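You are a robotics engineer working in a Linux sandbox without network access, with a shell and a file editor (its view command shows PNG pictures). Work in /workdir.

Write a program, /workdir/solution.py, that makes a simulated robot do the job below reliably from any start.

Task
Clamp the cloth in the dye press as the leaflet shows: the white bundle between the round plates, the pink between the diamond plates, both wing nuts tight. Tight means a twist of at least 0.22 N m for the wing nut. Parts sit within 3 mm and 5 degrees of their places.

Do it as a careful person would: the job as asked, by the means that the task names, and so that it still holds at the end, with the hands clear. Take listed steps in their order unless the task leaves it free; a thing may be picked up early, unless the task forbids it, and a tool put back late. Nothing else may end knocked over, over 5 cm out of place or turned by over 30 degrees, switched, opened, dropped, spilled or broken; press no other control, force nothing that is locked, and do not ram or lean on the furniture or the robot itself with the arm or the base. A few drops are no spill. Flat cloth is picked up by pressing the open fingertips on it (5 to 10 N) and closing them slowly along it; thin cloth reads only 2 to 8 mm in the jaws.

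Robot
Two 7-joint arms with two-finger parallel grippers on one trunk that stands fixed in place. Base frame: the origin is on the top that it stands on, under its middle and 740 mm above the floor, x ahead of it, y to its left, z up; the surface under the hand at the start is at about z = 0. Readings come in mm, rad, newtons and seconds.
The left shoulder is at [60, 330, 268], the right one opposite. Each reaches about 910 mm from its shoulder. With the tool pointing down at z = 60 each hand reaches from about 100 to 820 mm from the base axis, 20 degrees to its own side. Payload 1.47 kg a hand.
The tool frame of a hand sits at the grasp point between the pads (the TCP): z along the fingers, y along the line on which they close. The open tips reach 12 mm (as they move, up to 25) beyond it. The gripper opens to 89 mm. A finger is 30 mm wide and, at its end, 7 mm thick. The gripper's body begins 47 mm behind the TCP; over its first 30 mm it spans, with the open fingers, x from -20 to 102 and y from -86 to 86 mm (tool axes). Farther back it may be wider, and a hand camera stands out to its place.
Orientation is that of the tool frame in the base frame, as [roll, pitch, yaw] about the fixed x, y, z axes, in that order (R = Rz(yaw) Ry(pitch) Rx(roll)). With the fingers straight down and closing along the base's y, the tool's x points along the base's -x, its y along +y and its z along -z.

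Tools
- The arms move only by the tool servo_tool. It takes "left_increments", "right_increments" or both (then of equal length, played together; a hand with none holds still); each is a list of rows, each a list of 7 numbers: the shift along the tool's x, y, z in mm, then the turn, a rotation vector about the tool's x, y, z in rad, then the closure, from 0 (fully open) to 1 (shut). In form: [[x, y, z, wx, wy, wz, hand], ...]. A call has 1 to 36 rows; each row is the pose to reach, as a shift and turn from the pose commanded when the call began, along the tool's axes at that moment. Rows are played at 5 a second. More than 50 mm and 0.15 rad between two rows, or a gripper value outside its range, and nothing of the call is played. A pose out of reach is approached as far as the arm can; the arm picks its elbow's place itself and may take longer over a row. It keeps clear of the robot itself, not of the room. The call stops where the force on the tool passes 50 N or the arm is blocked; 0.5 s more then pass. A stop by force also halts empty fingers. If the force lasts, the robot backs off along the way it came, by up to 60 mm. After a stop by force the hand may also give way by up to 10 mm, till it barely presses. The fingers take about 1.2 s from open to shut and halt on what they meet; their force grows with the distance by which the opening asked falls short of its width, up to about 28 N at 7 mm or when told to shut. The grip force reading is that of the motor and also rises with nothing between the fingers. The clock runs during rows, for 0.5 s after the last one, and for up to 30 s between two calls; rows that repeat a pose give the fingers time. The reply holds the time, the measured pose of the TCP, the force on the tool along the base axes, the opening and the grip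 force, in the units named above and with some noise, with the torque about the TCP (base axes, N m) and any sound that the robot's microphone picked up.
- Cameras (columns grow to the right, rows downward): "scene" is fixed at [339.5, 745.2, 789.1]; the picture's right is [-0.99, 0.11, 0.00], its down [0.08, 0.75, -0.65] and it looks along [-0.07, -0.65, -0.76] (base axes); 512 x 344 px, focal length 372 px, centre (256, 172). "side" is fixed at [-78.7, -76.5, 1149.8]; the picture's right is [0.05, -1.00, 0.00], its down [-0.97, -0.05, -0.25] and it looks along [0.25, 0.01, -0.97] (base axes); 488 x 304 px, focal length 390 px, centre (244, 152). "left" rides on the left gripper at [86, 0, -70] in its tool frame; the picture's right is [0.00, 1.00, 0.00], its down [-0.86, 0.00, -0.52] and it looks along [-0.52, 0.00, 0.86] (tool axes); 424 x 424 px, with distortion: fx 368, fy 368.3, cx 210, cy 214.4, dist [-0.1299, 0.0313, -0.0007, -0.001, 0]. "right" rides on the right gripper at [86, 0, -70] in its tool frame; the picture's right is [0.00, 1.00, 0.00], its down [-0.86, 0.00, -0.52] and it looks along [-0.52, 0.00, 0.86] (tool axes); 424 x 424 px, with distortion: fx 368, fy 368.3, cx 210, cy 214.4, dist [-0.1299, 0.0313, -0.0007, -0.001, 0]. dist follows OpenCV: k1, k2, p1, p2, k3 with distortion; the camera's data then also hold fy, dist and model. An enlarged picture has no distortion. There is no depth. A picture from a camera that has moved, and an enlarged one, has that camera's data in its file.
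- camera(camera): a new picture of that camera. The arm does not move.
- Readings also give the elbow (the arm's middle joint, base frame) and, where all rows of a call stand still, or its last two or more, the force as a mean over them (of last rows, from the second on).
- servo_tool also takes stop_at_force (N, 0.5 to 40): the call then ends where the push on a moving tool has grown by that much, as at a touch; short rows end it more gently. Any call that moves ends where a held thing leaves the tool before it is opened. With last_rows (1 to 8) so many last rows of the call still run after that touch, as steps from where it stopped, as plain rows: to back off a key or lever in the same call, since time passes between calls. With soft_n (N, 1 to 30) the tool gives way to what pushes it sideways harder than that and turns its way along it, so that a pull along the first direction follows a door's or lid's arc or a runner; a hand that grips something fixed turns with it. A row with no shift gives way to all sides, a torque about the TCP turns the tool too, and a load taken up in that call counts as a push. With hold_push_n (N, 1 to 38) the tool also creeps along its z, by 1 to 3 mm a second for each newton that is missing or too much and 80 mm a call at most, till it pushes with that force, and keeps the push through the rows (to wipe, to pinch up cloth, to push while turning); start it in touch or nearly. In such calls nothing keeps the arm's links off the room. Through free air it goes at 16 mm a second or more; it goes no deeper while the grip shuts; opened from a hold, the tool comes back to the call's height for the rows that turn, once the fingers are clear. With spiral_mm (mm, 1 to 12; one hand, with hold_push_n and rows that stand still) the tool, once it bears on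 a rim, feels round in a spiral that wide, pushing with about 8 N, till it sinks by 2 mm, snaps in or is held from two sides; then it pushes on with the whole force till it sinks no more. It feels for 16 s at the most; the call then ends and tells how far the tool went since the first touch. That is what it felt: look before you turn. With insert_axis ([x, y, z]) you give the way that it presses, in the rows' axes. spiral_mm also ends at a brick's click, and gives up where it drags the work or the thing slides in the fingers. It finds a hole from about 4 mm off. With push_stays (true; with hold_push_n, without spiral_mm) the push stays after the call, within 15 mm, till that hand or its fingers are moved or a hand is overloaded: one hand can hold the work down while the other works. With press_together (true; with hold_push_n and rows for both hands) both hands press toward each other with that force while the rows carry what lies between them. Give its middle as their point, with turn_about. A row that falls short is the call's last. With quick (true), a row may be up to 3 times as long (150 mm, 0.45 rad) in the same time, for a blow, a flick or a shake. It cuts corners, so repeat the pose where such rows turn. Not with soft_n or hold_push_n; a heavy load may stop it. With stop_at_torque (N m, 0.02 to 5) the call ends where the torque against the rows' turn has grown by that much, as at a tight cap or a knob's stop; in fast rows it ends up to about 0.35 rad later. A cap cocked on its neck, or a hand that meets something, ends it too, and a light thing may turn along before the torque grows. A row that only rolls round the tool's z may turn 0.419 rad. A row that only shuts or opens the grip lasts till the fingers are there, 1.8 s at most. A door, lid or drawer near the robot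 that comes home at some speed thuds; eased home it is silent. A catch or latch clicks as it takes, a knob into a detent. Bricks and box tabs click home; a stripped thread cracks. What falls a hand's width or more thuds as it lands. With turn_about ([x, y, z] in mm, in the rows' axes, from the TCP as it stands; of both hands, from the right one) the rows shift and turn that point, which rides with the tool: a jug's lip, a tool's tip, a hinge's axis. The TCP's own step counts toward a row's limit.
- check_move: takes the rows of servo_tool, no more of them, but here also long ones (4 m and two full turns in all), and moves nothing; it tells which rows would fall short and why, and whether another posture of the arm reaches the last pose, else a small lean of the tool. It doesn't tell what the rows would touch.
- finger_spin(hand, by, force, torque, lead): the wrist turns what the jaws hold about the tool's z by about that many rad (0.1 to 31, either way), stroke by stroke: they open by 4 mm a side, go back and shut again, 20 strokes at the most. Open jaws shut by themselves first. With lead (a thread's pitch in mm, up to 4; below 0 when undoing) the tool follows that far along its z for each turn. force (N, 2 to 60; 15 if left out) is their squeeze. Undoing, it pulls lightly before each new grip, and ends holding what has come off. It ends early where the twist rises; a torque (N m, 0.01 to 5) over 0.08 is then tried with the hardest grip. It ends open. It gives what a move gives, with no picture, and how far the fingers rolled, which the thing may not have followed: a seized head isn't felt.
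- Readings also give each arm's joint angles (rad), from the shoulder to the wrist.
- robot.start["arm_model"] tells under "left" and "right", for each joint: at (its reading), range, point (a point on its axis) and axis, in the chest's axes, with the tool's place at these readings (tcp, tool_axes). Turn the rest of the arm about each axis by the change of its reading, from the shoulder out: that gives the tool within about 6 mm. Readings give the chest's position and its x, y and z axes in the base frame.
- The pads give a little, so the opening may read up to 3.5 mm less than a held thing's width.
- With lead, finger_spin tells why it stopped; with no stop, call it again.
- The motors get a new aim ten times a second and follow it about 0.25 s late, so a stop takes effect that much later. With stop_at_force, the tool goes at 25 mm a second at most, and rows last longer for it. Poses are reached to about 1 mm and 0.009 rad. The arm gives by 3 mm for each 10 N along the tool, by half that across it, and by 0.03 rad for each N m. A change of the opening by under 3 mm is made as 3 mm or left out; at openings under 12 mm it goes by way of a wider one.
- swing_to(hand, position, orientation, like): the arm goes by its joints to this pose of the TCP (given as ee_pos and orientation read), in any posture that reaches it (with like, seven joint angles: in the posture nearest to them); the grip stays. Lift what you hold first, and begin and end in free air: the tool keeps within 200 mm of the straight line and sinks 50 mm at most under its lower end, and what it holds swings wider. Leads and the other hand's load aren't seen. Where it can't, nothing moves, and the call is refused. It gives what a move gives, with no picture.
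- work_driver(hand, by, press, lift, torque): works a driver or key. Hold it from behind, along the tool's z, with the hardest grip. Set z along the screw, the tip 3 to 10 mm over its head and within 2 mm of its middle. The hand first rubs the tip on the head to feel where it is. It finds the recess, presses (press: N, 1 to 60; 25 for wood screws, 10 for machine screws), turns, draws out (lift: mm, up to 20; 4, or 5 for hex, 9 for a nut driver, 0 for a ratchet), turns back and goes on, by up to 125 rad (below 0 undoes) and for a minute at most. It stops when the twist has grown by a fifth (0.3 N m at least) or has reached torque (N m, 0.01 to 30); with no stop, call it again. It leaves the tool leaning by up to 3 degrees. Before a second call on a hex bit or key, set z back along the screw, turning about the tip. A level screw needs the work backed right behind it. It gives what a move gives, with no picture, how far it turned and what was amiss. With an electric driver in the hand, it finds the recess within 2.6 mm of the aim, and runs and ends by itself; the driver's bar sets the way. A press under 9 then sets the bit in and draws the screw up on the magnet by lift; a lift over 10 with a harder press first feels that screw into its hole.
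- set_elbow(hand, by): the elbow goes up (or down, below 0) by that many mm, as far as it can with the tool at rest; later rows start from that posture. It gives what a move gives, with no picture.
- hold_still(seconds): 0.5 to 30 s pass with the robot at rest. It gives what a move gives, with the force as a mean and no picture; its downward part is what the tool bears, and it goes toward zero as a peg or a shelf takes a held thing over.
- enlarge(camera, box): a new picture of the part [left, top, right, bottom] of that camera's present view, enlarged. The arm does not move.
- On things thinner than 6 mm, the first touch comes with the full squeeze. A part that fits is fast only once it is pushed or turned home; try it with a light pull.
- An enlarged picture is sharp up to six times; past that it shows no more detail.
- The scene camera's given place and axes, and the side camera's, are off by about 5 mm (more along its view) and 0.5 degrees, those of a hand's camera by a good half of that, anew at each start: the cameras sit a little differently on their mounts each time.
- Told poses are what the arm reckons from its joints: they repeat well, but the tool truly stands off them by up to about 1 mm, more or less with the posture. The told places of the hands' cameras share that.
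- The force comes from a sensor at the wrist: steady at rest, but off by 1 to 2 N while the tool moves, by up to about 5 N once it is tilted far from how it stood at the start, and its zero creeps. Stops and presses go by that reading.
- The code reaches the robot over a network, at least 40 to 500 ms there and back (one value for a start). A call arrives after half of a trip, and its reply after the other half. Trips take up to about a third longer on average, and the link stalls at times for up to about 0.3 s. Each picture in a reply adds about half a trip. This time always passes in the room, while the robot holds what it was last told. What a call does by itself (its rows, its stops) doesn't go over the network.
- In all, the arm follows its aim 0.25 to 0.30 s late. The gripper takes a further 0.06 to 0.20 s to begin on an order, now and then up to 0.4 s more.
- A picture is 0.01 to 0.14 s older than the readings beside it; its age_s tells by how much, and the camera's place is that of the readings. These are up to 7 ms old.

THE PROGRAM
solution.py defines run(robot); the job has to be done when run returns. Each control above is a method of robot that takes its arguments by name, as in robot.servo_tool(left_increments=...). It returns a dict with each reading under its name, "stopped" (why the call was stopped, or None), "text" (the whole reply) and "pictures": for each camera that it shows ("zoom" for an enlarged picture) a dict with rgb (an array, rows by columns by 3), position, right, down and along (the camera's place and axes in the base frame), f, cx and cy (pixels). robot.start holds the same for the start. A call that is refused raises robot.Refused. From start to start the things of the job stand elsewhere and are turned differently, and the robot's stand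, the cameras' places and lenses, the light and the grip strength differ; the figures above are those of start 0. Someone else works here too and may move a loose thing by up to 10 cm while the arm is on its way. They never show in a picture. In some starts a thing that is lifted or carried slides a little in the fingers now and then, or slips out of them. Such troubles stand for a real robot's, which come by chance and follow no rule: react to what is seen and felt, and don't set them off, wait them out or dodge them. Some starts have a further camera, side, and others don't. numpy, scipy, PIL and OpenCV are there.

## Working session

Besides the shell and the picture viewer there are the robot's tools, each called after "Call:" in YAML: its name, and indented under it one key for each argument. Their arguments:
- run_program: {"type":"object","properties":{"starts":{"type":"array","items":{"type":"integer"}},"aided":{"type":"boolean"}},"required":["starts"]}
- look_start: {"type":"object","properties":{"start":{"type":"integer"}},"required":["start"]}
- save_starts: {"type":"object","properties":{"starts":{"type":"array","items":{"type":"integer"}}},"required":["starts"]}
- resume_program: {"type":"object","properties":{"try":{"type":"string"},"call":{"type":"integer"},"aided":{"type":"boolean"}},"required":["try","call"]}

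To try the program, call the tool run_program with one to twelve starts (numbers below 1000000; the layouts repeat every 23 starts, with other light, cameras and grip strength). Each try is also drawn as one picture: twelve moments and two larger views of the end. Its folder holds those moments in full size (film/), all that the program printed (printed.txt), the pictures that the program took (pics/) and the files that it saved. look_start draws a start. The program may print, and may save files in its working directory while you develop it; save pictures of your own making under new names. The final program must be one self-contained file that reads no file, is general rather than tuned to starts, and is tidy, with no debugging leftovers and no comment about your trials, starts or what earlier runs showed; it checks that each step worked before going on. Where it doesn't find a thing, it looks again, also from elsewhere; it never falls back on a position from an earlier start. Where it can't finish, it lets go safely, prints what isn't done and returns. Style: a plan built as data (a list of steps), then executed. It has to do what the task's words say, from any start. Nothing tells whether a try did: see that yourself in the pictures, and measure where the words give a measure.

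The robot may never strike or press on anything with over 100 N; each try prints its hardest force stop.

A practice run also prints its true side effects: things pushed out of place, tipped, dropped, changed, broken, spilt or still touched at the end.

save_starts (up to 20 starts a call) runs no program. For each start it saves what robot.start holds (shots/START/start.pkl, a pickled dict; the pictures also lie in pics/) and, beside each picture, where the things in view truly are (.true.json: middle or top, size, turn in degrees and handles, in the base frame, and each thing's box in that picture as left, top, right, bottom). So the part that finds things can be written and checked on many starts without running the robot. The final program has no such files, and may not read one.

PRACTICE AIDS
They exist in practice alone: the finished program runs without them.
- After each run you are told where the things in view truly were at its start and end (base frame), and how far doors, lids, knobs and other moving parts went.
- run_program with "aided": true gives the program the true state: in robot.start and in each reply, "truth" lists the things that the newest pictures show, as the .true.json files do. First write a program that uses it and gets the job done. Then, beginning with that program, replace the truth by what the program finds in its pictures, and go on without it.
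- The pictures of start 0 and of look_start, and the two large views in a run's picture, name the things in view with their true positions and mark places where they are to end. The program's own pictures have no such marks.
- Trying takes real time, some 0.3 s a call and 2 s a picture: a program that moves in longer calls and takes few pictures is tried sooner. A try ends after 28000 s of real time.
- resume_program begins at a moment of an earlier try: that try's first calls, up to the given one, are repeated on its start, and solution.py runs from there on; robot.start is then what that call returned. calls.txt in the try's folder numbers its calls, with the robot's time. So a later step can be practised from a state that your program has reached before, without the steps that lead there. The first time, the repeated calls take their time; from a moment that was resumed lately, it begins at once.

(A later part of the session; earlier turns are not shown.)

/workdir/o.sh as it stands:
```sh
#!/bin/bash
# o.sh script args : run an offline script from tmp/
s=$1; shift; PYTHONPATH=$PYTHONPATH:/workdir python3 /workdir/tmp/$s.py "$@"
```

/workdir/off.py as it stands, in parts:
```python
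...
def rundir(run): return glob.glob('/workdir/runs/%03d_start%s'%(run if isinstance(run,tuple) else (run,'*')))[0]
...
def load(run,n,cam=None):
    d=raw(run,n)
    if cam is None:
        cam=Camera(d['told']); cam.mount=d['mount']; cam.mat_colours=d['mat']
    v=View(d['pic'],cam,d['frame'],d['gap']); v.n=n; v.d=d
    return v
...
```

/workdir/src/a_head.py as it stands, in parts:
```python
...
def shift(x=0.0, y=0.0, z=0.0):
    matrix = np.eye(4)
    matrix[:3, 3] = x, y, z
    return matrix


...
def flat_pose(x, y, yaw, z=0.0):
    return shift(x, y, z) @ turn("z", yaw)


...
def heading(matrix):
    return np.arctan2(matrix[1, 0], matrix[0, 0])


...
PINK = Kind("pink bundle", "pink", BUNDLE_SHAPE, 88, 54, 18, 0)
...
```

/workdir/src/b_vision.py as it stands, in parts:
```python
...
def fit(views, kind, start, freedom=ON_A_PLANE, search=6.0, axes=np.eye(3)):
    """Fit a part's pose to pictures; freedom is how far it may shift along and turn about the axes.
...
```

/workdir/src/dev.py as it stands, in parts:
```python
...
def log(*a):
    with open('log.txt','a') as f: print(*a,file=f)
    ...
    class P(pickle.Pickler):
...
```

```bash
cd /workdir; cat > tmp/b5.py <<'E'
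from off import *
import re,sys
S.log=lambda *a:None; S.draw=lambda *a:None
num=lambda s:[float(x) for x in re.findall(r'-?\d+\.?\d*',s)]
r=tuple(map(int,sys.argv[1:3])); on=False
for l in open(rundir(r)+'/log.txt'):
    if l.startswith('VIEW'): n=int(l.split()[1])
    if l.startswith('STEP'): st=l[5:30]
    if l.startswith('LOWER pink'): on=True
    if l.startswith('PRESS') and on:
        x,y,a=num(l)[:3]; P=flat_pose(x,y,np.radians(a)); v=load(r,n)
        p,s=fit([v],PINK,P@shift(z=56),search=6); o=np.linalg.inv(P)@p
        print(n,st,l.strip(),np.round(o[:2,3],1),round(np.degrees(heading(o)),1),round(s,2))
E
./o.sh b5 21 19; python3 mont.py my/b.png 3 560 runs/021_start21/d018_*held* runs/021_start21/d019_*placed* $(ls runs/021_start21/d026_*stud* | head -1); grep calib runs/021_start21/log.txt | tail -2
```

```text
31 pink bundle 0 293.9 23 16 PRESS right 233.96 -192.13 92.11 136.15 [-0.1  0.2] 0.4 0.84
34 second diamond plate 1 36 PRESS right 234.04 -192.56 92.05 135.94 [-0.6  0. ] 0.6 0.98
39 pink bundle 0 391.6 28 16 PRESS right 234.14 -191.56 91.85 135.48 [-1.1 -0.3] 0.5 0.97
43 second diamond plate 0 39 PRESS left 232.84 -191.7 92.06 136.12 [-2.4 -0.2] -0.0 0.47
45 second diamond plate 0 39 PRESS left 233.65 -191.82 92.03 135.95 [-1.8  0. ] 0.2 0.74
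51 clamp bar 0 471.0 30 17:0 PRESS left 233.93 -192.39 92.01 136.55 [-1.4 -3.9] -2.5 0.66
55 first washer 0 561.3 31 1 PRESS right 234.0 -192.27 92.03 136.05 [-0.9 -4.2] -2.3 0.54
59 second washer 0 606.9 33  PRESS right 233.95 -192.3 92.07 135.95 [-0.5 -4.2] -2.4 0.56
63 put on the first wing nut PRESS right 233.84 -192.27 91.99 135.64 [ 0.1 -4. ] -2.5 0.58
67 put on the second wing nu PRESS right 233.52 -192.67 92.08 135.8 [-0.2 -4.4] -2.8 0.38
68 run the first wing nut do PRESS right 233.45 -192.68 92.12 135.75 [-0.1 -4.5] -3.1 0.4
69 run the second wing nut d PRESS right 233.2 -192.39 91.86 135.52 [-1.4 -4.1] -2.7 0.72
70 tighten the first wing nu PRESS right 233.73 -192.44 91.7 135.65 [-1.1 -3.8] -2.7 0.54
71 tighten the second wing n PRESS right 233.99 -192.02 90.16 136.2 [-0.1 -4.8] -3.4 0.56
calib 9 [ 2.66  2.16 -2.71 -0.7   0.45  0.14 21.53  1.16 -0.13] 0.3068792220164056
calib 10 [ 2.63  2.23 -2.66 -0.63  0.46  0.13 21.53  1.18 -0.16] 0.2886795540946423
```

View /workdir/my/b.png

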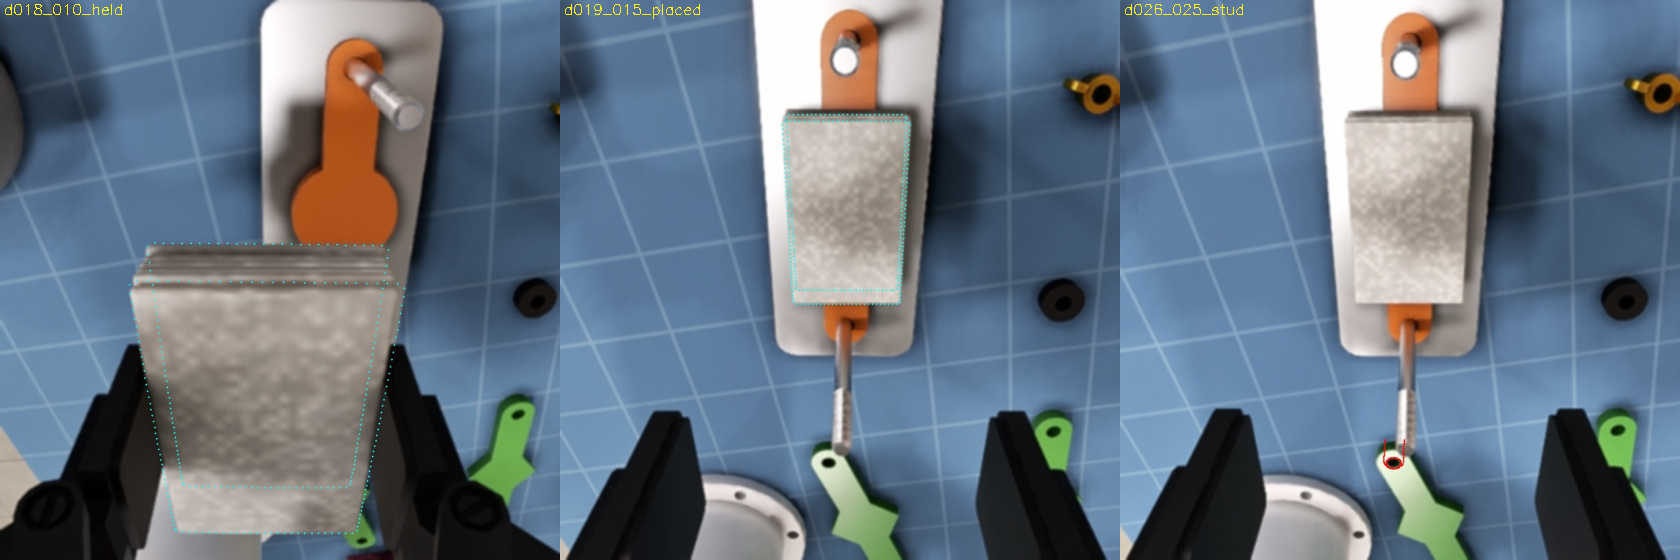

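```bash
cd /workdir; cat > pl.sh <<'E'
#!/bin/bash
# pl.sh rundir from to [width] : raw log between two patterns, compacted
sed -n "/$2/,\$p" /workdir/runs/$1/log.txt | sed "1!{/$3/q}" | sed "s/np.float64//g; s/{'stop_at_force': \([0-9.]*\)}/f\1/; s/stopped in row \([0-9]*\) ([a-z]* hand):/STOP\1/; s/the force on the tool changed by as much as was asked//; s/every row is in reach/ok/; s/[a-z]* hand would fall short: row [0-9, ]*//" | tr -s ' ' | cut -c1-${4:-190}
E
chmod +x pl.sh; ./pl.sh 021_start19 'STEP clamp' 'INPLACE' | grep -v '^check\|^VIEW\|^stud\|^seen' | sed 's/ M \[[^]]*\]//; s/q7 [-0-9.]*//'
```

```text
STEP clamp bar 0 471.0 30 17:00:29
 play l 477.7 23 [200. 680. 330. 3.14 0. ] err [ 1.9 0.3 -0.3] F [ 0.5 -0.9 -0.4] gap 65.5  
PICK right clamp bar [ 90. -182. 6.] Grip(yaw=(-4.402075329355339), tilt=0.25, ahead=(52.0), by=1, rise=0.0)
 play r 482.9 20 [ 68.64 -116.39 168. 1.88 0.25] err [-0.8 -0.4 0.5] F [-0.8 -0.8 -0.4] gap 44.8  
 play r 486.4 3 [ 71.98 -126.35 66.07 1.88 0.25] err [-0.9 -0.4 0.1] F [-0.8 -0.9 -0.3] gap 44.8  
recognise clamp bar [ 88.93 -179.82 0. ] [-0.13 0.02 0. ] 107.7 0.96 0.95
 play r 488.9 1 [ 72.72 -129.17 54.45 1.88 0.25] err [-0.6 -0.3 0.7] F [-0.5 -0.9 -0.5] gap 44.8  
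 play r 491.2 6 [ 74.68 -135.3 29.26 1.88 0.25] err [-1.2 0.2 0.2] F [-0.6 -0.9 -0.3] gap 44.8  f5.0 
 play r 492.7 1 [ 74.68 -135.3 29.26 1.88 0.25] err [-1.2 0.3 0.3] F [-0.4 -0.9 -0.4] gap 31.9  
gripped 31.9 32.0 28.3 [-0.4 -0.6 0. ]
 play r 495.1 3 [ 71.81 -126.34 66.07 1.88 0.25] err [-0.7 0.5 0.6] F [-0.5 -0.9 -0.6] gap 31.9  
 play r 496.6 4 [ 67.89 -114.09 168. 1.88 0.25] err [-0.9 -0.3 0.4] F [-0.5 -0.9 -0.8] gap 31.9  
SETDOWN [220.49 -23.38 29.26 5.76 0.25]
 play r 503.4 30 [239.77 -34.51 168. 5.76 0.25] err [-0.9 -0.1 0.8] F [-0.3 -0.6 -0.3] gap 31.9  
 play r 504.9 4 [220.49 -23.38 66.07 5.76 0.25] err [-0.9 0.4 0.5] F [-0.2 0.1 -0.1] gap 31.9  
 play r 506.9 7 [220.49 -23.38 33.26 5.76 0.25] err [-0.9 -0. 0.6] F [-0.2 -0.3 -0.4] gap 31.9  f3.0 
 play r 508.6 9 [220.49 -23.38 23.26 5.76 0.25] err [-1.2 0.6 6.2] F [ 0. -0.5 -0.1] gap 31.9  f2.5 STOP6 ; the 
 play r 509.9 1 [219.3 -22.8 29.5 5.76 0.25] err [ 0. -0.1 -0.1] F [ 0. -0.4 0.2] gap 44.0  
 play r 511.8 6 [238.66 -33.97 168. 5.76 0.25] err [ 0. -0.7 0.3] F [-0.5 -0.4 0.1] gap 44.0  
 play r 517.8 26 [ 200. -680. 330. 3.14 0. ] err [ 0.7 -0.7 -0.4] F [-0.4 -0.5 0.1] gap 44.0  
PICK left clamp bar [178. 1. 6.] Grip(yaw=(2.615677807396464), tilt=0.0, ahead=-4.0, by=1, rise=0.0)
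 play l 523.8 20 [181.67 -1.1 168. 2.62 -0. ] err [0.5 0.8 0.7] F [ 0.5 -1. -0.2] gap 44.8  
 play l 526.7 3 [182.05 -0.74 64.19 2.62 -0. ] err [0.2 1. 0.3] F [ 0.4 -1.1 -0.1] gap 44.8  
recognise clamp bar [177.52 1.54 0. ] [-1.06 0.28 0. ] 150.0 0.93 0.99
 play l 529.7 1 [180.99 -0.46 52.19 2.62 -0. ] err [0.3 1.1 0.4] F [ 0.3 -1. -0.3] gap 44.8  
 play l 531.6 6 [180.99 -0.46 26.19 2.62 -0. ] err [-0.9 0.3 0. ] F [ 0.3 -1. -0.4] gap 44.8  f5.0 
 play l 533.1 1 [180.99 -0.46 26.19 2.62 -0. ] err [-0.9 0.3 0.2] F [ 0.2 -1. -0.3] gap 31.9  
gripped 31.9 32.0 28.3 [ 0.2 -1.1 -0.4]
 play l 535.6 3 [180.99 -0.46 64.19 2.62 -0. ] err [-0.6 0.5 0.8] F [ 0.3 -1. -0.7] gap 31.9  
 play l 537.0 4 [180.99 -0.46 168. 2.62 -0. ] err [-1.1 1. 0.6] F [ 0.3 -1.1 -0.8] gap 31.9  
 play l 539.9 9 [ 269.81 -193.57 168. 1.61 -0. ] err [-0.1 0.5 0.1] F [ 0.9 -0.8 -1. ] gap 31.9  
INHAND clamp bar [-2.77 -0.44 27.03] change [ 0.24 -0.42 0.63] [ 0. -0.003 -0.001] 0.9 [0.89 0.47]
 play l 542.5 3 [ 233.3 -194.66 168. 1.61 0. ] err [-0.8 0.7 0.4] F [ 0.1 -1.1 -0.9] gap 31.9  
 play l 543.6 2 [ 233.3 -194.66 149.04 1.61 0. ] err [-0.9 0.6 0.7] F [ 0.4 -1. -0.5] gap 31.9  
 play l 545.6 1 [ 233.94 -195.2 149.04 1.6 0. ] err [-0.3 1.3 0.6] F [ 0.5 -1. -0.9] gap 31.9  
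 play l 547.6 1 [ 233.86 -195.73 149.04 1.6 0. ] err [-0.7 0.6 0.6] F [ 0.6 -1. -1.1] gap 31.9  
 play l 549.6 1 [ 233.86 -195.38 149.04 1.6 0. ] err [-0.5 0.4 0.5] F [ 0.6 -1.1 -0.8] gap 31.9  
 play l 552.0 9 [ 233.86 -195.38 139.04 1.6 0. ] err [-0.6 0.1 0.1] F [ 0.4 -1.1 -0.8] gap 31.9  f4.0 
 play l 553.7 5 [ 233.86 -195.38 114.04 1.6 0. ] err [-0.8 0.8 0.4] F [ 0.6 -1.2 -0.8] gap 31.9  f4.0 
 play l 555.9 8 [ 233.86 -195.38 105.04 1.6 0. ] err [-0.2 -0. 3.9] F [ 0.4 -1.1 -0.2] gap 31.9  f4.0 STOP8 ; the c 
LOWER clamp bar left -1.14 entry -36.14
 play l 557.3 1 [ 233.7 -195.4 108.9 1.6 0. ] err [0. 0.1 0.2] F [ 0.5 -1.1 -0.4] gap 44.0  
 play l 558.8 4 [ 233.7 -195.22 168. 1.6 0. ] err [-0.9 0.8 -0.1] F [ 0.5 -1.3 -0.6] gap 44.0  
 play l 560.2 2 [ 233.81 -201.97 240. 1.6 0. ] err [-1.6 0.6 -0.2] F [ 0.6 -1.1 -1.1] gap 44.0  
PRESS left 233.93 -192.39 92.01 136.55
INPLACE clamp bar [-1.12 -0.84 0. ] 0.0 1.87
```

```bash
cd /workdir; ls; ls runs 2>/dev/null | tail -5; wc -l src/*.py; cat lg.sh pl.sh o.sh ed.py
```

```text
build.py
cal0.py
cal1.py
col.py
dump.py
ed.py
lg.sh
lib0.py
m.py
meas.py
mont.py
my
o.sh
off.py
pics
pl.sh
runs
shots
solution.py
src
src_v1
start0
t0.py
tmp
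021_start23
021_start3
021_start30
021_start8
021_start9
   245 src/a_head.py
   507 src/b_vision.py
   202 src/c_arm.py
   232 src/d_bench.py
    41 src/dev.py
   804 src/e_job.py
    11 src/t1.py
  2042 total
#!/bin/bash
# lg.sh rundir [from-pattern] : condensed log
sed -n "/${2:-STEP find}/,\$p" /workdir/runs/$1/log.txt | grep -v '^  play\|^check\|^seen\|^VIEW\|^calib\|^stud' | sed 's/np.float64//g' | cut -c1-${3:-170}
#!/bin/bash
# pl.sh rundir from to [width] : raw log between two patterns, compacted
sed -n "/$2/,\$p" /workdir/runs/$1/log.txt | sed "1!{/$3/q}" | sed "s/np.float64//g; s/{'stop_at_force': \([0-9.]*\)}/f\1/; s/stopped in row \([0-9]*\) ([a-z]* hand):/STOP\1/; s/the force on the tool changed by as much as was asked//; s/every row is in reach/ok/; s/[a-z]* hand would fall short: row [0-9, ]*//" | tr -s ' ' | cut -c1-${4:-190}
#!/bin/bash
# o.sh script args : run an offline script from tmp/
s=$1; shift; PYTHONPATH=$PYTHONPATH:/workdir python3 /workdir/tmp/$s.py "$@"
def sub(f,old,new,n=1):
    p='/workdir/src/'+f; s=open(p).read()
    assert s.count(old)>=1,('missing',old[:60]); assert n==0 or s.count(old)==n,('count',s.count(old),old[:60])
    open(p,'w').write(s.replace(old,new))
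def block(f,start,end,new):
    p='/workdir/src/'+f; s=open(p).read()
    assert s.count(start)==1,('start',s.count(start),start); i=s.index(start); j=s.index(end,i+len(start)) if end else len(s)
    open(p,'w').write(s[:i]+new+s[j:])
```

```bash
cd /workdir; sed -n 1,520p src/e_job.py
```

```text
# ----------------------------------------------------------------------------------------- the job

@dataclass(frozen=True)
class Step:
    title: str
    action: str
    kind: Kind = None
    level: float = 0.0      # height of the part's underside once it sits in the press
    stud: int = 0           # -1 or 1 for a part that goes on one stud
    torque: float = 0.0

    @property
    def seat(self):
        return flat_pose(self.stud * STUD_OFFSET, 0, PI * (self.stud < 0), self.level)


PLAN = [
    Step("look over the table", "survey"),
    Step("find the press and room to work round it", "prepare_press"),
    Step("first round plate", "fit_part", ROUND, 11),
    Step("white bundle", "fit_part", WHITE, 20),
    Step("second round plate", "fit_part", ROUND, 38),
    Step("first diamond plate", "fit_part", DIAMOND, 47),
    Step("pink bundle", "fit_part", PINK, 56),
    Step("second diamond plate", "fit_part", DIAMOND, 74),
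    Step("clamp bar", "fit_part", BAR, 83),
    Step("first washer", "fit_part", WASHER, 95, -1),
    Step("second washer", "fit_part", WASHER, 95, 1),
    Step("put on the first wing nut", "fit_part", NUT, THREAD_START, -1),
    Step("put on the second wing nut", "fit_part", NUT, THREAD_START, 1),
    Step("run the first wing nut down", "screw", NUT, NUT_SEAT, -1),
    Step("run the second wing nut down", "screw", NUT, NUT_SEAT, 1, SNUG_TORQUE),
    Step("tighten the first wing nut", "screw", NUT, NUT_SEAT, -1, TIGHT_TORQUE),
    Step("tighten the second wing nut", "screw", NUT, NUT_SEAT, 1, TIGHT_TORQUE),
    Step("leave the press where it stood", "return_press"),
    Step("move the hands clear", "park"),
]
BAR_STEP = next(step for step in PLAN if step.kind is BAR)
NUT_STEPS = {step.stud: step for step in PLAN if step.action == "fit_part" and step.kind is NUT}

SURVEY_POSES = [(330, 440, 400, 0.8), (400, 520, 400, PI), (420, 150, 400, PI), (240, 110, 200, PI), (270, 150, 400, 0.0)]
SEARCH_POSES = [(330, 330, 330, PI), (330, 0, 330, 2.2), (170, 90, 330, 1.9), (200, 600, 330, -1.9),
                (400, 380, 330, -1.2)]
PARKING_POSE = (200, 680, 330, PI)
SEATING_TRIES = [(0, 0), (0, 0), (0.8, 0), (-0.8, 0), (0, 0.012), (0, -0.012)]
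SPIN_OPENING = 52.0
NUT_GRIP = tip_reach(NUT.width) + 3.5      # height of the TCP over the underside of a nut that it turns
STUD_GRIP = STUD_TOP - 28
AWKWARD = 0.95          # cost of working at the press above which it is slid to a better place
NEAR_HOME = 45.0
MOST_TURNS = 9
ATTEMPTS = 6
ATTEMPTS = 4  #D


def on_side_of(arm, x, y, z, yaw):
    return np.array([x, arm.outward * y, z, arm.outward * yaw, 0.0])


def around(points, radius):
    return (np.reshape(points, (-1, 1, 3)) + box_points(*[(-radius, radius)] * 3)).reshape(-1, 3)


def cheapest(options):
    """The options of finite cost, cheapest first and without their costs."""
    return [option[1:] for option in sorted((o for o in options if o[0] < np.inf), key=lambda o: o[0])]


class Job:
    def __init__(self, robot):
        self.robot = robot
        self.arms = [Arm(robot, side) for side in SHOULDERS]
        self.arms[0].other, self.arms[1].other = self.arms[::-1]
        self.working = None
        self.done = set()
        self.mishaps = []       # places where something went wrong, until that has been looked into
        self.spots_tried = []   # places where the part that is being fetched has been put down
        self.table = Table()

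    # Getting about

    def use(self, arm):
        """Make this the arm that works, and park the other one."""
        if self.working not in (None, arm):
            self.park()
        self.working = arm

    def park(self, step=None):
        self.travel(self.working, on_side_of(self.working, *PARKING_POSE))

    def way(self, arm, start, goal):
        """A route that passes over everything on the table."""
        if self.table.press is None:
            return arm.route(start, goal, 330.0)
        relief = self.table.relief()
        for level in np.arange(TRAVEL_HEIGHT, 400, 30):
            poses = arm.route(start, goal, level)
            across = [p for p in poses if min(distance(p, start), distance(p, goal)) > 1 or p[2] >= level]
            if all(relief.clear(arm, moved(pose, up=-6), arm.gap, arm.held) for pose in across):
                break
        return poses

    def travel(self, arm, goal):
        poses = self.way(arm, arm.pose, goal)
        if not arm.can_follow(poses):
            middle = arm.unwound(on_side_of(arm, 350, 250, 330, PI))
            detour = self.way(arm, arm.pose, middle) + self.way(arm, middle, goal)
            if not arm.can_follow(detour):
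                raise Trouble(f"the {arm.side} arm finds no way")
            poses = detour
        arm.follow(poses)

    def can_visit(self, arm, *visits):
        """Whether the arm can go through each list of poses in turn, coming back to its first pose."""
        legs, here = [], arm.pose
        for first, *rest in visits:
            legs.append(self.way(arm, here, first))
            here = legs[-1][-1]
            legs += [[moved(pose, yaw=here[3] - first[3])] for pose in rest + rest[-2::-1] + [first]]
        return arm.can_follow(*legs)

    def cost(self, arm, poses, gap, relief):
        """How awkward these poses are for the arm; infinite if one is out of reach or meets something."""
        strain = max(arm.strain(pose) for pose in poses)
        if strain == np.inf or not all(relief.clear(arm, pose, gap) for pose in poses):
            return np.inf
        return strain

    def go_and_see(self, arm, points, lowest=200.0, yaw=None):
        """Bring the hand to a place from which its camera sees all these points, with about the given yaw."""
        lens, here, middle, relief = arm.lens, arm.pose, points.mean(0), self.table.relief()
        blind = lens.hull(finger_points(arm.gap, 1)) | lens.hull(finger_points(arm.gap, -1))
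        if arm.held:
            blind |= lens.silhouette(arm.held.kind.shape, arm.held.pose)
        blind = cv2.dilate(blind, disc(8), borderValue=1)
        options = []
        first = here[3] if yaw is None else yaw
        for turned, z, left, slope in product(np.arange(-7, 9) * PI / 8, lowest + np.arange(0, 161, 40),
                                              (0, -60, 60, -110, 110), (0.25, 0.37, 0.5)):
            pose = moved(np.array([*middle[:2], z, first + turned, 0.0]), left=left,
                         ahead=CAMERA_PLACE[0] - slope * (z - CAMERA_PLACE[2] - middle[2]))
            pixels = lens.project(apply(np.linalg.inv(hand_frame(pose)), points))
            if not sample(blind, pixels[None], outside=1).any():
                effort = z / 100 + abs(left) / 100 + self.cost(arm, [moved(pose, up=-10)], arm.gap, relief)
                if yaw is None:
                    options.append((effort + abs(arm.unwound(pose)[3] - here[3]) + distance(pose, here) / 300, pose))
                else:
                    options.append((effort + 3 * abs(turned) - slope, pose))
        for pose, in cheapest(options)[:40:4]:
            poses = self.way(arm, here, pose)
            if arm.can_follow(poses):
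                return arm.follow(poses)
        raise Trouble("no place to look from")

    # Finding things

    def wanted(self):
        """How many of each kind are still to go onto the press."""
        kinds = [step.kind for step in PLAN if step.action == "fit_part" and step not in self.table.stacked]
        return {kind: kinds.count(kind) for kind in kinds}

    def missing(self):
        """The kinds of which fewer are known to lie about than are wanted."""
        return [kind for kind, count in self.wanted().items() if len(self.table.of_kind(kind)) < count]

    def keep_likeliest(self):
        best_first = sorted(self.table.loose, key=lambda thing: -thing.score)
        self.table.loose = [thing for kind, count in self.wanted().items()
                            for thing in [thing for thing in best_first if thing.kind is kind][:count]]

    def fixed_views(self):
        for name in ("scene", "side"):
            if name in self.robot.start["pictures"]:
                picture = self.robot.camera(camera=name)["pictures"][name]
                yield View(picture, Camera(camera_frame(picture)))

    def tour(self, poses):
        """Views from these poses by the one arm, and from their mirror images by the other."""
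        for arm in sorted(self.arms, key=lambda arm: arm is not self.working):
            self.use(arm)
            for pose in poses:
                route = self.way(arm, arm.pose, on_side_of(arm, *pose))
                if arm.can_follow(route):
                    arm.follow(route)
                    yield arm.look()

    def survey(self, step):
        table = self.table
        for arm in sorted(self.arms, key=lambda arm: -arm.outward * arm.pose[1]):
            arm.follow(arm.route(arm.pose, on_side_of(arm, *SURVEY_POSES[0]), 400.0))
        views = list(self.tour(SURVEY_POSES))
        bases = ([base for view in views for base in detect(view, BASE)]
                 or [base for view in self.tour(SEARCH_POSES) for base in detect(view, BASE)])
        for t in bases: log('seen base', np.round(t.middle, 1), round(t.score, 2))  #D
        if not bases:
            raise Trouble("the press is not to be seen")
        table.press = table.home = max(bases, key=lambda thing: thing.score).pose
        for view in views:
            table.note_bare(view)
            table.note_parts(view, self.wanted(), trust=0.95)
        table.leaflet = find_leaflet(table.chart, table.bare)
        self.keep_likeliest()
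        log('SURVEY', [(t.kind.name, np.round(t.middle).tolist(), round(t.score, 2)) for t in table.loose]); cv2.imwrite('relief.png', (np.sqrt(table.relief().heights) * 13).clip(0, 255).astype(np.uint8)); pickle.dump((table.bare, table.leaflet), open('table.pkl', 'wb'))  #D

    def look_round(self, place):
        """Look from several sides for missing parts, which may lie in any way near this place."""
        table, arm, views = self.table, self.working, []
        points = np.r_[place[:2], 0] + box_points((-55, 55), (-55, 55), (0, 0))
        yaws = heading(table.press) + np.arange(4) * PI / 2
        for yaw in sorted(yaws, key=lambda yaw: arm.wrist(np.array([*place[:2], 250, yaw, 0]))[1]):
            self.go_and_see(arm, points, 250.0, yaw)
            views.append(arm.look())
        relief = table.relief()
        for kind in self.missing():
            pickle.dump(dict(views=[v.n for v in views], kind=kind.name, known=[(t.kind.name, t.pose) for t in table.things()], place=place, heights=relief.heights), open('hunt%03d.pkl' % views[0].n, 'wb'))  #D
            thing = Hunt(views, kind, table.things()).find(place, relief.height_at)
            if thing:
                table.loose.append(thing)

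    def search(self, kind):
        """Look all over the table for the missing parts of this kind."""
        for views, trust in ((self.tour(SURVEY_POSES[::-1]), 0.95), (self.tour(SEARCH_POSES), 0.95),
                             (self.fixed_views(), 0.8)):
            for view in views:
                self.table.note_parts(view, [kind], trust)
                if kind not in self.missing():
                    return

    def seen_stud(self, view, side):
        """The tip of a stud, by its own edges or by the nut that sits on it, or None."""
        table = self.table
        nut = set(self.wanted()) <= {NUT} and self.seen_on_press(view, NUT_STEPS[side])
        if nut:
            return apply(table.press, [*nut.middle[:2], STUD_TOP])
        return find_stud(view, table.studs()[(side + 1) // 2], 6.0)

    def measure_press(self, arm):
        """Fix the press's pose by the tips of both studs. Gives the view that showed them."""
        table = self.table
        for height in (300.0, 380.0, None):
            self.go_and_see(arm, around(table.studs(), 7))
            view = arm.look(np.vstack([around(table.studs(), 16), table.studs(40.0)]))
            tips = [self.seen_stud(view, side) for side in (-1, 1)]
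            if all(tip is not None for tip in tips) and abs(distance(*tips) - 2 * STUD_OFFSET) < 1.5:
                (x, y, _), (dx, dy, _) = np.mean(tips, axis=0), tips[1] - tips[0]
                table.press = flat_pose(x, y, np.arctan2(dy, dx))
                log('PRESS', arm.side, round(x, 2), round(y, 2), round(np.degrees(np.arctan2(dy, dx)), 2), round(distance(*tips), 2))  #D
                return view
            if height:
                self.go_and_see(arm, table.studs(0.0), height)
                view = arm.look()
                if arm.held:
                    view.hide(view.silhouette(arm.held.kind.shape, arm.frame @ arm.held.pose))
                bases = detect(view, BASE)
                if bases:
                    pose = max(bases, key=lambda thing: thing.score).pose
                    table.press = pose @ turn("z", PI * (pose[:3, 0] @ table.press[:3, 0] < 0))
        raise Trouble("the studs of the press are not to be seen")

    # Room round the press

    def sweeps(self, stud, relief):
        """Ways to turn a nut on this stud: the cost, the arm, the yaw to start at and the stroke."""
        yaws, options = np.arange(0, 2 * PI, PI / 12), []
        for arm in self.arms:
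            poses = [np.array([*stud[:2], NUT_SEAT + NUT_GRIP, yaw, 0.0]) for yaw in yaws]
            costs = [self.cost(arm, [pose, at_height(pose, TRAVEL_HEIGHT)], SPIN_OPENING, relief) for pose in poses]
            for first, count in product(range(len(yaws)), (12, 6)):
                wind, stroke = arm.wrist(poses[first])[1], count * PI / 12
                if wind - stroke > -PI:
                    effort = abs(wind - stroke / 2) / 5 + 3 * (stroke < PI) + 0.2 * (arm is not self.working)
                    options.append((effort + max(costs[first - k] for k in range(count + 1)), arm, yaws[first], stroke))
        return options

    def awkwardness(self, press, relief):
        """How hard it is to work at the press if it stands like this."""
        if relief.room_at(studs_of(press)).min() < NUT.length / 2 + 12:
            return np.inf
        plate = Thing(ROUND, press @ shift(z=BASE_TOP))
        stacking = min(self.grip_cost(arm, plate, Grip(yaw, ahead=BETWEEN_STUDS), relief)
                       for arm, yaw in product(self.arms, grip_yaws(plate)))
        return max(stacking, *(min(cost for cost, *_ in self.sweeps(stud, relief)) for stud in studs_of(press)))

    def best_tow(self, relief):
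        """The stud to pull the press by, the poses that it goes through and the parts in its way; None if no need."""
        table, options = self.table, []
        present = self.awkwardness(table.press, relief)
        log('AWKWARD', round(present, 2))  #D
        for index, angle, length in product((0, 1), np.radians(np.arange(-45, 46, 15)), (25, 40, 60, 80, 100, 120)):
            path = towed(table.press, index, angle, length)
            rooms = [relief.room_at(Thing(BASE, pose).points).min() for pose in path]
            if present > AWKWARD and min(rooms[4:]) >= 4:
                in_way = [thing for thing in table.loose if any(covers(pose, thing) for pose in path[1:])]
                cost = max(self.awkwardness(pose, relief) for pose in path[-2:])
                if cost < min(present, 9) - 0.25:
                    effort = length / 100 + 0.6 * (length > NEAR_HOME) + abs(angle) / 2 + 0.4 * len(in_way)
                    options.append((cost + 2 * (cost > AWKWARD) + effort, index, path, in_way))
        return next(iter(cheapest(options)), None)

    def prepare_press(self, step):
        """Measure the press, and slide it if it stands too near something to work there."""
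        table = self.table
        for _ in range(8):
            self.use(min(self.arms, key=lambda arm: abs(distance(arm.shoulder, table.press[:3, 3]) - 420)
                         + 100 * (arm is not self.working)))
            self.measure_press(self.working)
            table.kept_free = []
            tow = self.best_tow(table.relief(without=table.loose, press=False))
            if tow is None:
                return
            index, table.kept_free, in_way = tow
            log('TOW', index, np.round(studs_of(table.kept_free[-1])), [t.kind.name for t in in_way])  #D
            if in_way:
                self.relay(in_way[:1])
            else:
                ends = [studs_of(pose, STUD_GRIP)[index] for pose in (table.press, table.kept_free[-1])]
                self.slide_press([[np.r_[end, yaw, 0.0] for end in ends] for yaw in np.arange(0, 2 * PI, PI / 6)], STUD)
        raise Trouble("there is no room to work round the press")

    def slide_press(self, ways, kind):
        """Take the press by a part of this kind at the first pose of one of the ways, and slide it to the second."""
        relief, gap = self.table.relief(press=False), kind.width + 20
        options = [(self.cost(arm, [start, end, at_height(start, TRAVEL_HEIGHT)], gap, relief)
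                    + abs(arm.wrist(start)[1]) / 10 + 0.3 * (arm is not self.working), arm, start, end)
                   for arm, (start, end) in product(self.arms, ways)]
        for arm, start, end in cheapest(options):
            self.use(arm)
            if self.can_visit(arm, [at_height(start, TRAVEL_HEIGHT), start, end]):
                arm.opening = gap
                self.travel(arm, at_height(start, TRAVEL_HEIGHT))
                if arm.feel(start, 4.0, 5.0):
                    raise Trouble("the hand met the press")
                arm.set_jaws(0.0)
                if abs(arm.gap - kind.width) > 5:
                    raise Trouble("the fingers missed the press")
                arm.feel(end, 25.0, 4.0)
                self.let_go(arm)
                return self.withdraw(arm)
        raise Trouble("neither hand can slide the press")

    def return_press(self, step):
        """Slide the press back if it has come far from where it stood."""
        table = self.table
        for _ in range(3):
            back = np.r_[table.home[:3, 3] - table.press[:3, 3], wrap(heading(table.home) - heading(table.press)), 0.0]
            excess = max(np.hypot(*back[:2]) / NEAR_HOME, abs(back[3]) / 0.45)
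            if excess < 1:
                return
            bar = Thing(BAR, table.press @ BAR_STEP.seat)
            starts = [Grip(yaw, rise=1.5).pose(bar) for yaw in grip_yaws(bar)]
            self.slide_press([(start, start + back * (1 - 0.85 / excess)) for start in starts], BAR)
            self.measure_press(self.working)
        raise Trouble("the press does not slide back")

    # Taking a part

    def seatings(self, arm, step, in_hand, relief):
        """The poses of the hand that put a part, held like this, in its place; best first, with their costs."""
        options = []
        for yaw in np.arange(0, 2 * PI, PI / 8 if step.kind.pivot else PI):
            pose = hand_pose(self.table.press @ step.seat @ turn("z", yaw) @ np.linalg.inv(in_hand))
            cost = self.cost(arm, [pose, at_height(pose, TRAVEL_HEIGHT)], step.kind.width + 12, relief)
            options.append((cost + abs(arm.wrist(pose)[1]) / 10, pose))
        return sorted((option for option in options if option[0] < np.inf), key=lambda option: option[0])

    def seats_by_arm(self, step):
        """For each arm that can put this step's part in its place: the poses for that, with their costs."""
        model = Thing(step.kind, np.eye(4))
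        in_hand = np.linalg.inv(hand_frame(fitting_grips(model)[0].pose(model)))
        relief = self.table.relief(press=False)
        return {arm: seats for arm in self.arms if (seats := self.seatings(arm, step, in_hand, relief))}

    def grip_cost(self, arm, thing, grip, relief, spare=0.0):
        far, near, pose = approach_to(grip.pose(thing))
        awkward = 2 * abs(grip.tilt) + abs(grip.ahead) / 60 + grip.rise / 5 + abs(arm.wrist(far)[1]) / 10
        awkward += 2 * abs(thing.pose[2, grip.by]) * (thing.kind is not WASHER)
        return awkward + self.cost(arm, [pose, near, (near + far) / 2, far], grip.opening(thing) + spare, relief)

    def handy_places(self, arm, held, tilt, relief, fitters=()):
        """Poses of the hand that set a held part down in the open, where one of the fitters can go on with it."""
        spots = box_points((120, 460), (-480, 480), (0, 0), 20)
        spots = spots[relief.room_at(spots) > held.kind.width / 2 + 12]
        costs = np.linalg.norm(spots - self.table.press[:3, 3], axis=1) / 6 - np.minimum(relief.room_at(spots), 80)
        costs += abs(np.linalg.norm(spots[:, :2] - arm.shoulder[:2], axis=1) - 350) / 4
        costs += sum(80 * (np.linalg.norm(spots - spot, axis=1) < 60) for spot in self.spots_tried)
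        gap = min(np.ptp(held.points[:, 1]) + 13, FULL_GAP)
        for spot in spots[np.argsort(costs)][:150]:
            options = []
            for yaw in np.arange(0, 2 * PI, PI / 6):
                hanging = Thing(held.kind, hand_frame([0, 0, 0, yaw, tilt]) @ held.pose)
                pose = np.array([*(spot - hanging.middle)[:2], -hanging.points[:, 2].min(), yaw, tilt])
                after = Thing(held.kind, hand_frame(pose) @ held.pose).settled()
                if relief.room_at(after.points).min() < 12:
                    continue
                cost = self.cost(arm, approach_to(moved(pose, up=2)), gap, relief)
                if cost < 1.3 and fitters:
                    takers = product(fitters, fitting_grips(after)[::3 if after.kind is WASHER else 1])
                    cost += min(self.grip_cost(taker, after, grip, relief, 8.0) - 2 * abs(grip.tilt)
                                for taker, grip in [*takers, *product(self.arms, righting_grips(after))])
                if cost < 1.3:
                    options.append((cost + abs(arm.wrist(pose)[1]) / 5, pose))
            yield from (pose for pose, in cheapest(options)[:1])

    def ranked_grips(self, things, grips, arm_costs):
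        """Ways to take one of the things, best first: the arm, the thing and the grip."""
        options = []
        for thing in things:
            relief = self.table.relief(without=[thing])
            doubt = 3 * (1 - thing.score) + distance(thing.middle, self.table.press[:3, 3]) / 500
            options += [(doubt + cost + 0.3 * (arm is not self.working) + self.grip_cost(arm, thing, grip, relief),
                         arm, thing, grip) for grip in grips(thing) for arm, cost in arm_costs.items()]
        return cheapest(options)

    def direct_grip(self, things, fitters):
        """An arm, a thing and a grip with which it can go straight onto the press, or None.

        An arm that turns out not to get to the press is taken off the fitters.
        """
        for arm, thing, grip in self.ranked_grips(things, fitting_grips, {arm: fitters[arm][0][0] for arm in fitters}):
            if arm in fitters:
                self.use(arm)
                if not any(self.can_visit(arm, approach_to(seat)) for _, seat in fitters[arm]):
                    del fitters[arm]
                elif self.can_visit(arm, approach_to(grip.pose(thing))):
                    return arm, thing, grip
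        return None

    def relay(self, things, fitters=()):
        """Move one of the things to an open place where it is handier, and stand it up if it lies on its side."""
        either = dict.fromkeys(self.arms, 0.0)
        for arm, thing, grip in (self.ranked_grips(things, righting_grips, either)
                                 + self.ranked_grips(things, shifting_grips, either)[:20]):
            pose = grip.pose(thing)
            self.use(arm)
            if not self.can_visit(arm, approach_to(pose)):
                continue
            held = Thing(thing.kind, np.linalg.inv(hand_frame(pose)) @ thing.pose)
            tilt = TILT_TO_STAND if grip.tilt == TILT_TO_TAKE else grip.tilt
            for place in islice(self.handy_places(arm, held, tilt, self.table.relief(without=[thing]), fitters), 0, 9, 3):
                if self.can_visit(arm, approach_to(pose), approach_to(place)):
                    if self.pick(arm, thing, grip):
                        self.set_down(arm, place)
                    return
        for thing in things:
            self.table.forget(thing)
        raise Trouble(f"the {things[0].kind.name} is out of reach")

    def recognise(self, view, thing):
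        """Bring a part's pose up to date from a view; False if it is no longer there."""
        pose, support = fit([view], thing.kind, thing.pose, search=4.0)
        filled, _ = likeness(view, thing.kind, pose)
        log('recognise', thing.kind.name, np.round(pose[:3, 3], 2), np.round(pose[:3, 3] - thing.pose[:3, 3], 2), round(np.degrees(heading(pose)), 1), round(support, 2), round(filled, 2)); draw(view, thing.kind.name, apply(pose, thing.kind.shape.points))  #D
        if support + filled < 1.25:
            return False
        thing.pose = pose
        return True

    def close_in(self, arm, thing, grip):
        """Look at a part from afar and from near. Gives it as it is seen, or None if a new choice is needed."""
        table, kind = self.table, thing.kind

        def unchanged(other):
            return (other.kind is kind and distance(other.middle, thing.middle) < 12 and other.on_mat
                    and other.pose[:3, 2] @ thing.pose[:3, 2] > 0.95
                    and abs(wrap(grip.pose(other)[3] - grip.pose(thing)[3])) < 0.3)

        view = arm.look()
        seen = [other for other in table.note_parts(view, self.wanted())
                if other.kind is kind and distance(other.middle, thing.middle) < 12]
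        if seen and not unchanged(seen[0]):
            return None
        if seen or self.recognise(view, thing):
            thing = (seen or [thing])[0]
            table.forget(thing)
            arm.move(approach_to(grip.pose(thing))[1], 35.0)
            if self.recognise(arm.look(around(thing.middle, 22) if kind.pivot else None), thing):
                return thing
        if kind in self.missing():
            self.look_round(thing.middle)
        for found in filter(unchanged, table.loose):
            self.travel(arm, approach_to(grip.pose(found))[0])
            table.forget(found)
            return found
        return None

    def pick(self, arm, thing, grip):
        """Take a part. False if it turns out to lie elsewhere or otherwise."""
        kind = thing.kind
        log('PICK', arm.side, kind.name, np.round(thing.middle), grip)  #D
        arm.opening = grip.opening(thing)
        self.travel(arm, approach_to(grip.pose(thing))[0])
        self.table.forget(thing)
        if thing.on_mat:
            thing = self.close_in(arm, thing, grip)
            if thing is None:
                return False
            arm.move(backed_off(grip.pose(thing), 26))
        far, near, pose = approach_to(grip.pose(thing))
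        if arm.feel(pose, 5.0, 5.0) and arm.frame[2, 3] > pose[2] + 3:
            raise Trouble(f"the fingers met something above the {kind.name}")
        arm.set_jaws(0.0 if kind.holes or not thing.upright else kind.width - 9)
        arm.rest()
        log('gripped', arm.gap, round(grip.width(thing), 1), arm.reading('finger_force'), arm.reading('ft_force'))  #D
        if not max(arm.opening + 2, (grip.width(thing) - 6) * thing.on_mat) < arm.gap < grip.width(thing) + 8:
            raise Trouble(f"the fingers missed the {kind.name}")
        arm.held = Thing(kind, np.linalg.inv(arm.frame) @ thing.pose)
        arm.held.pose[1, 3] -= arm.held.middle[1]
        if thing.on_mat:
            arm.move(near, 13.0)
            arm.move(far, 30.0)
        elif arm.feel(moved(far, up=max(pose[2] - 90, 0) + 20), 8.0, 5.0):
            arm.held = None
            raise Trouble(f"the {kind.name} is caught")
        return True

    def withdraw(self, arm):
        """Draw the hand straight back to where it can travel."""
        far, near, here = approach_to(arm.pose)
        if here[2] < TRAVEL_HEIGHT - 1:
            arm.follow(between(here, near, 13.0) + between(near, far, 35.0))
```

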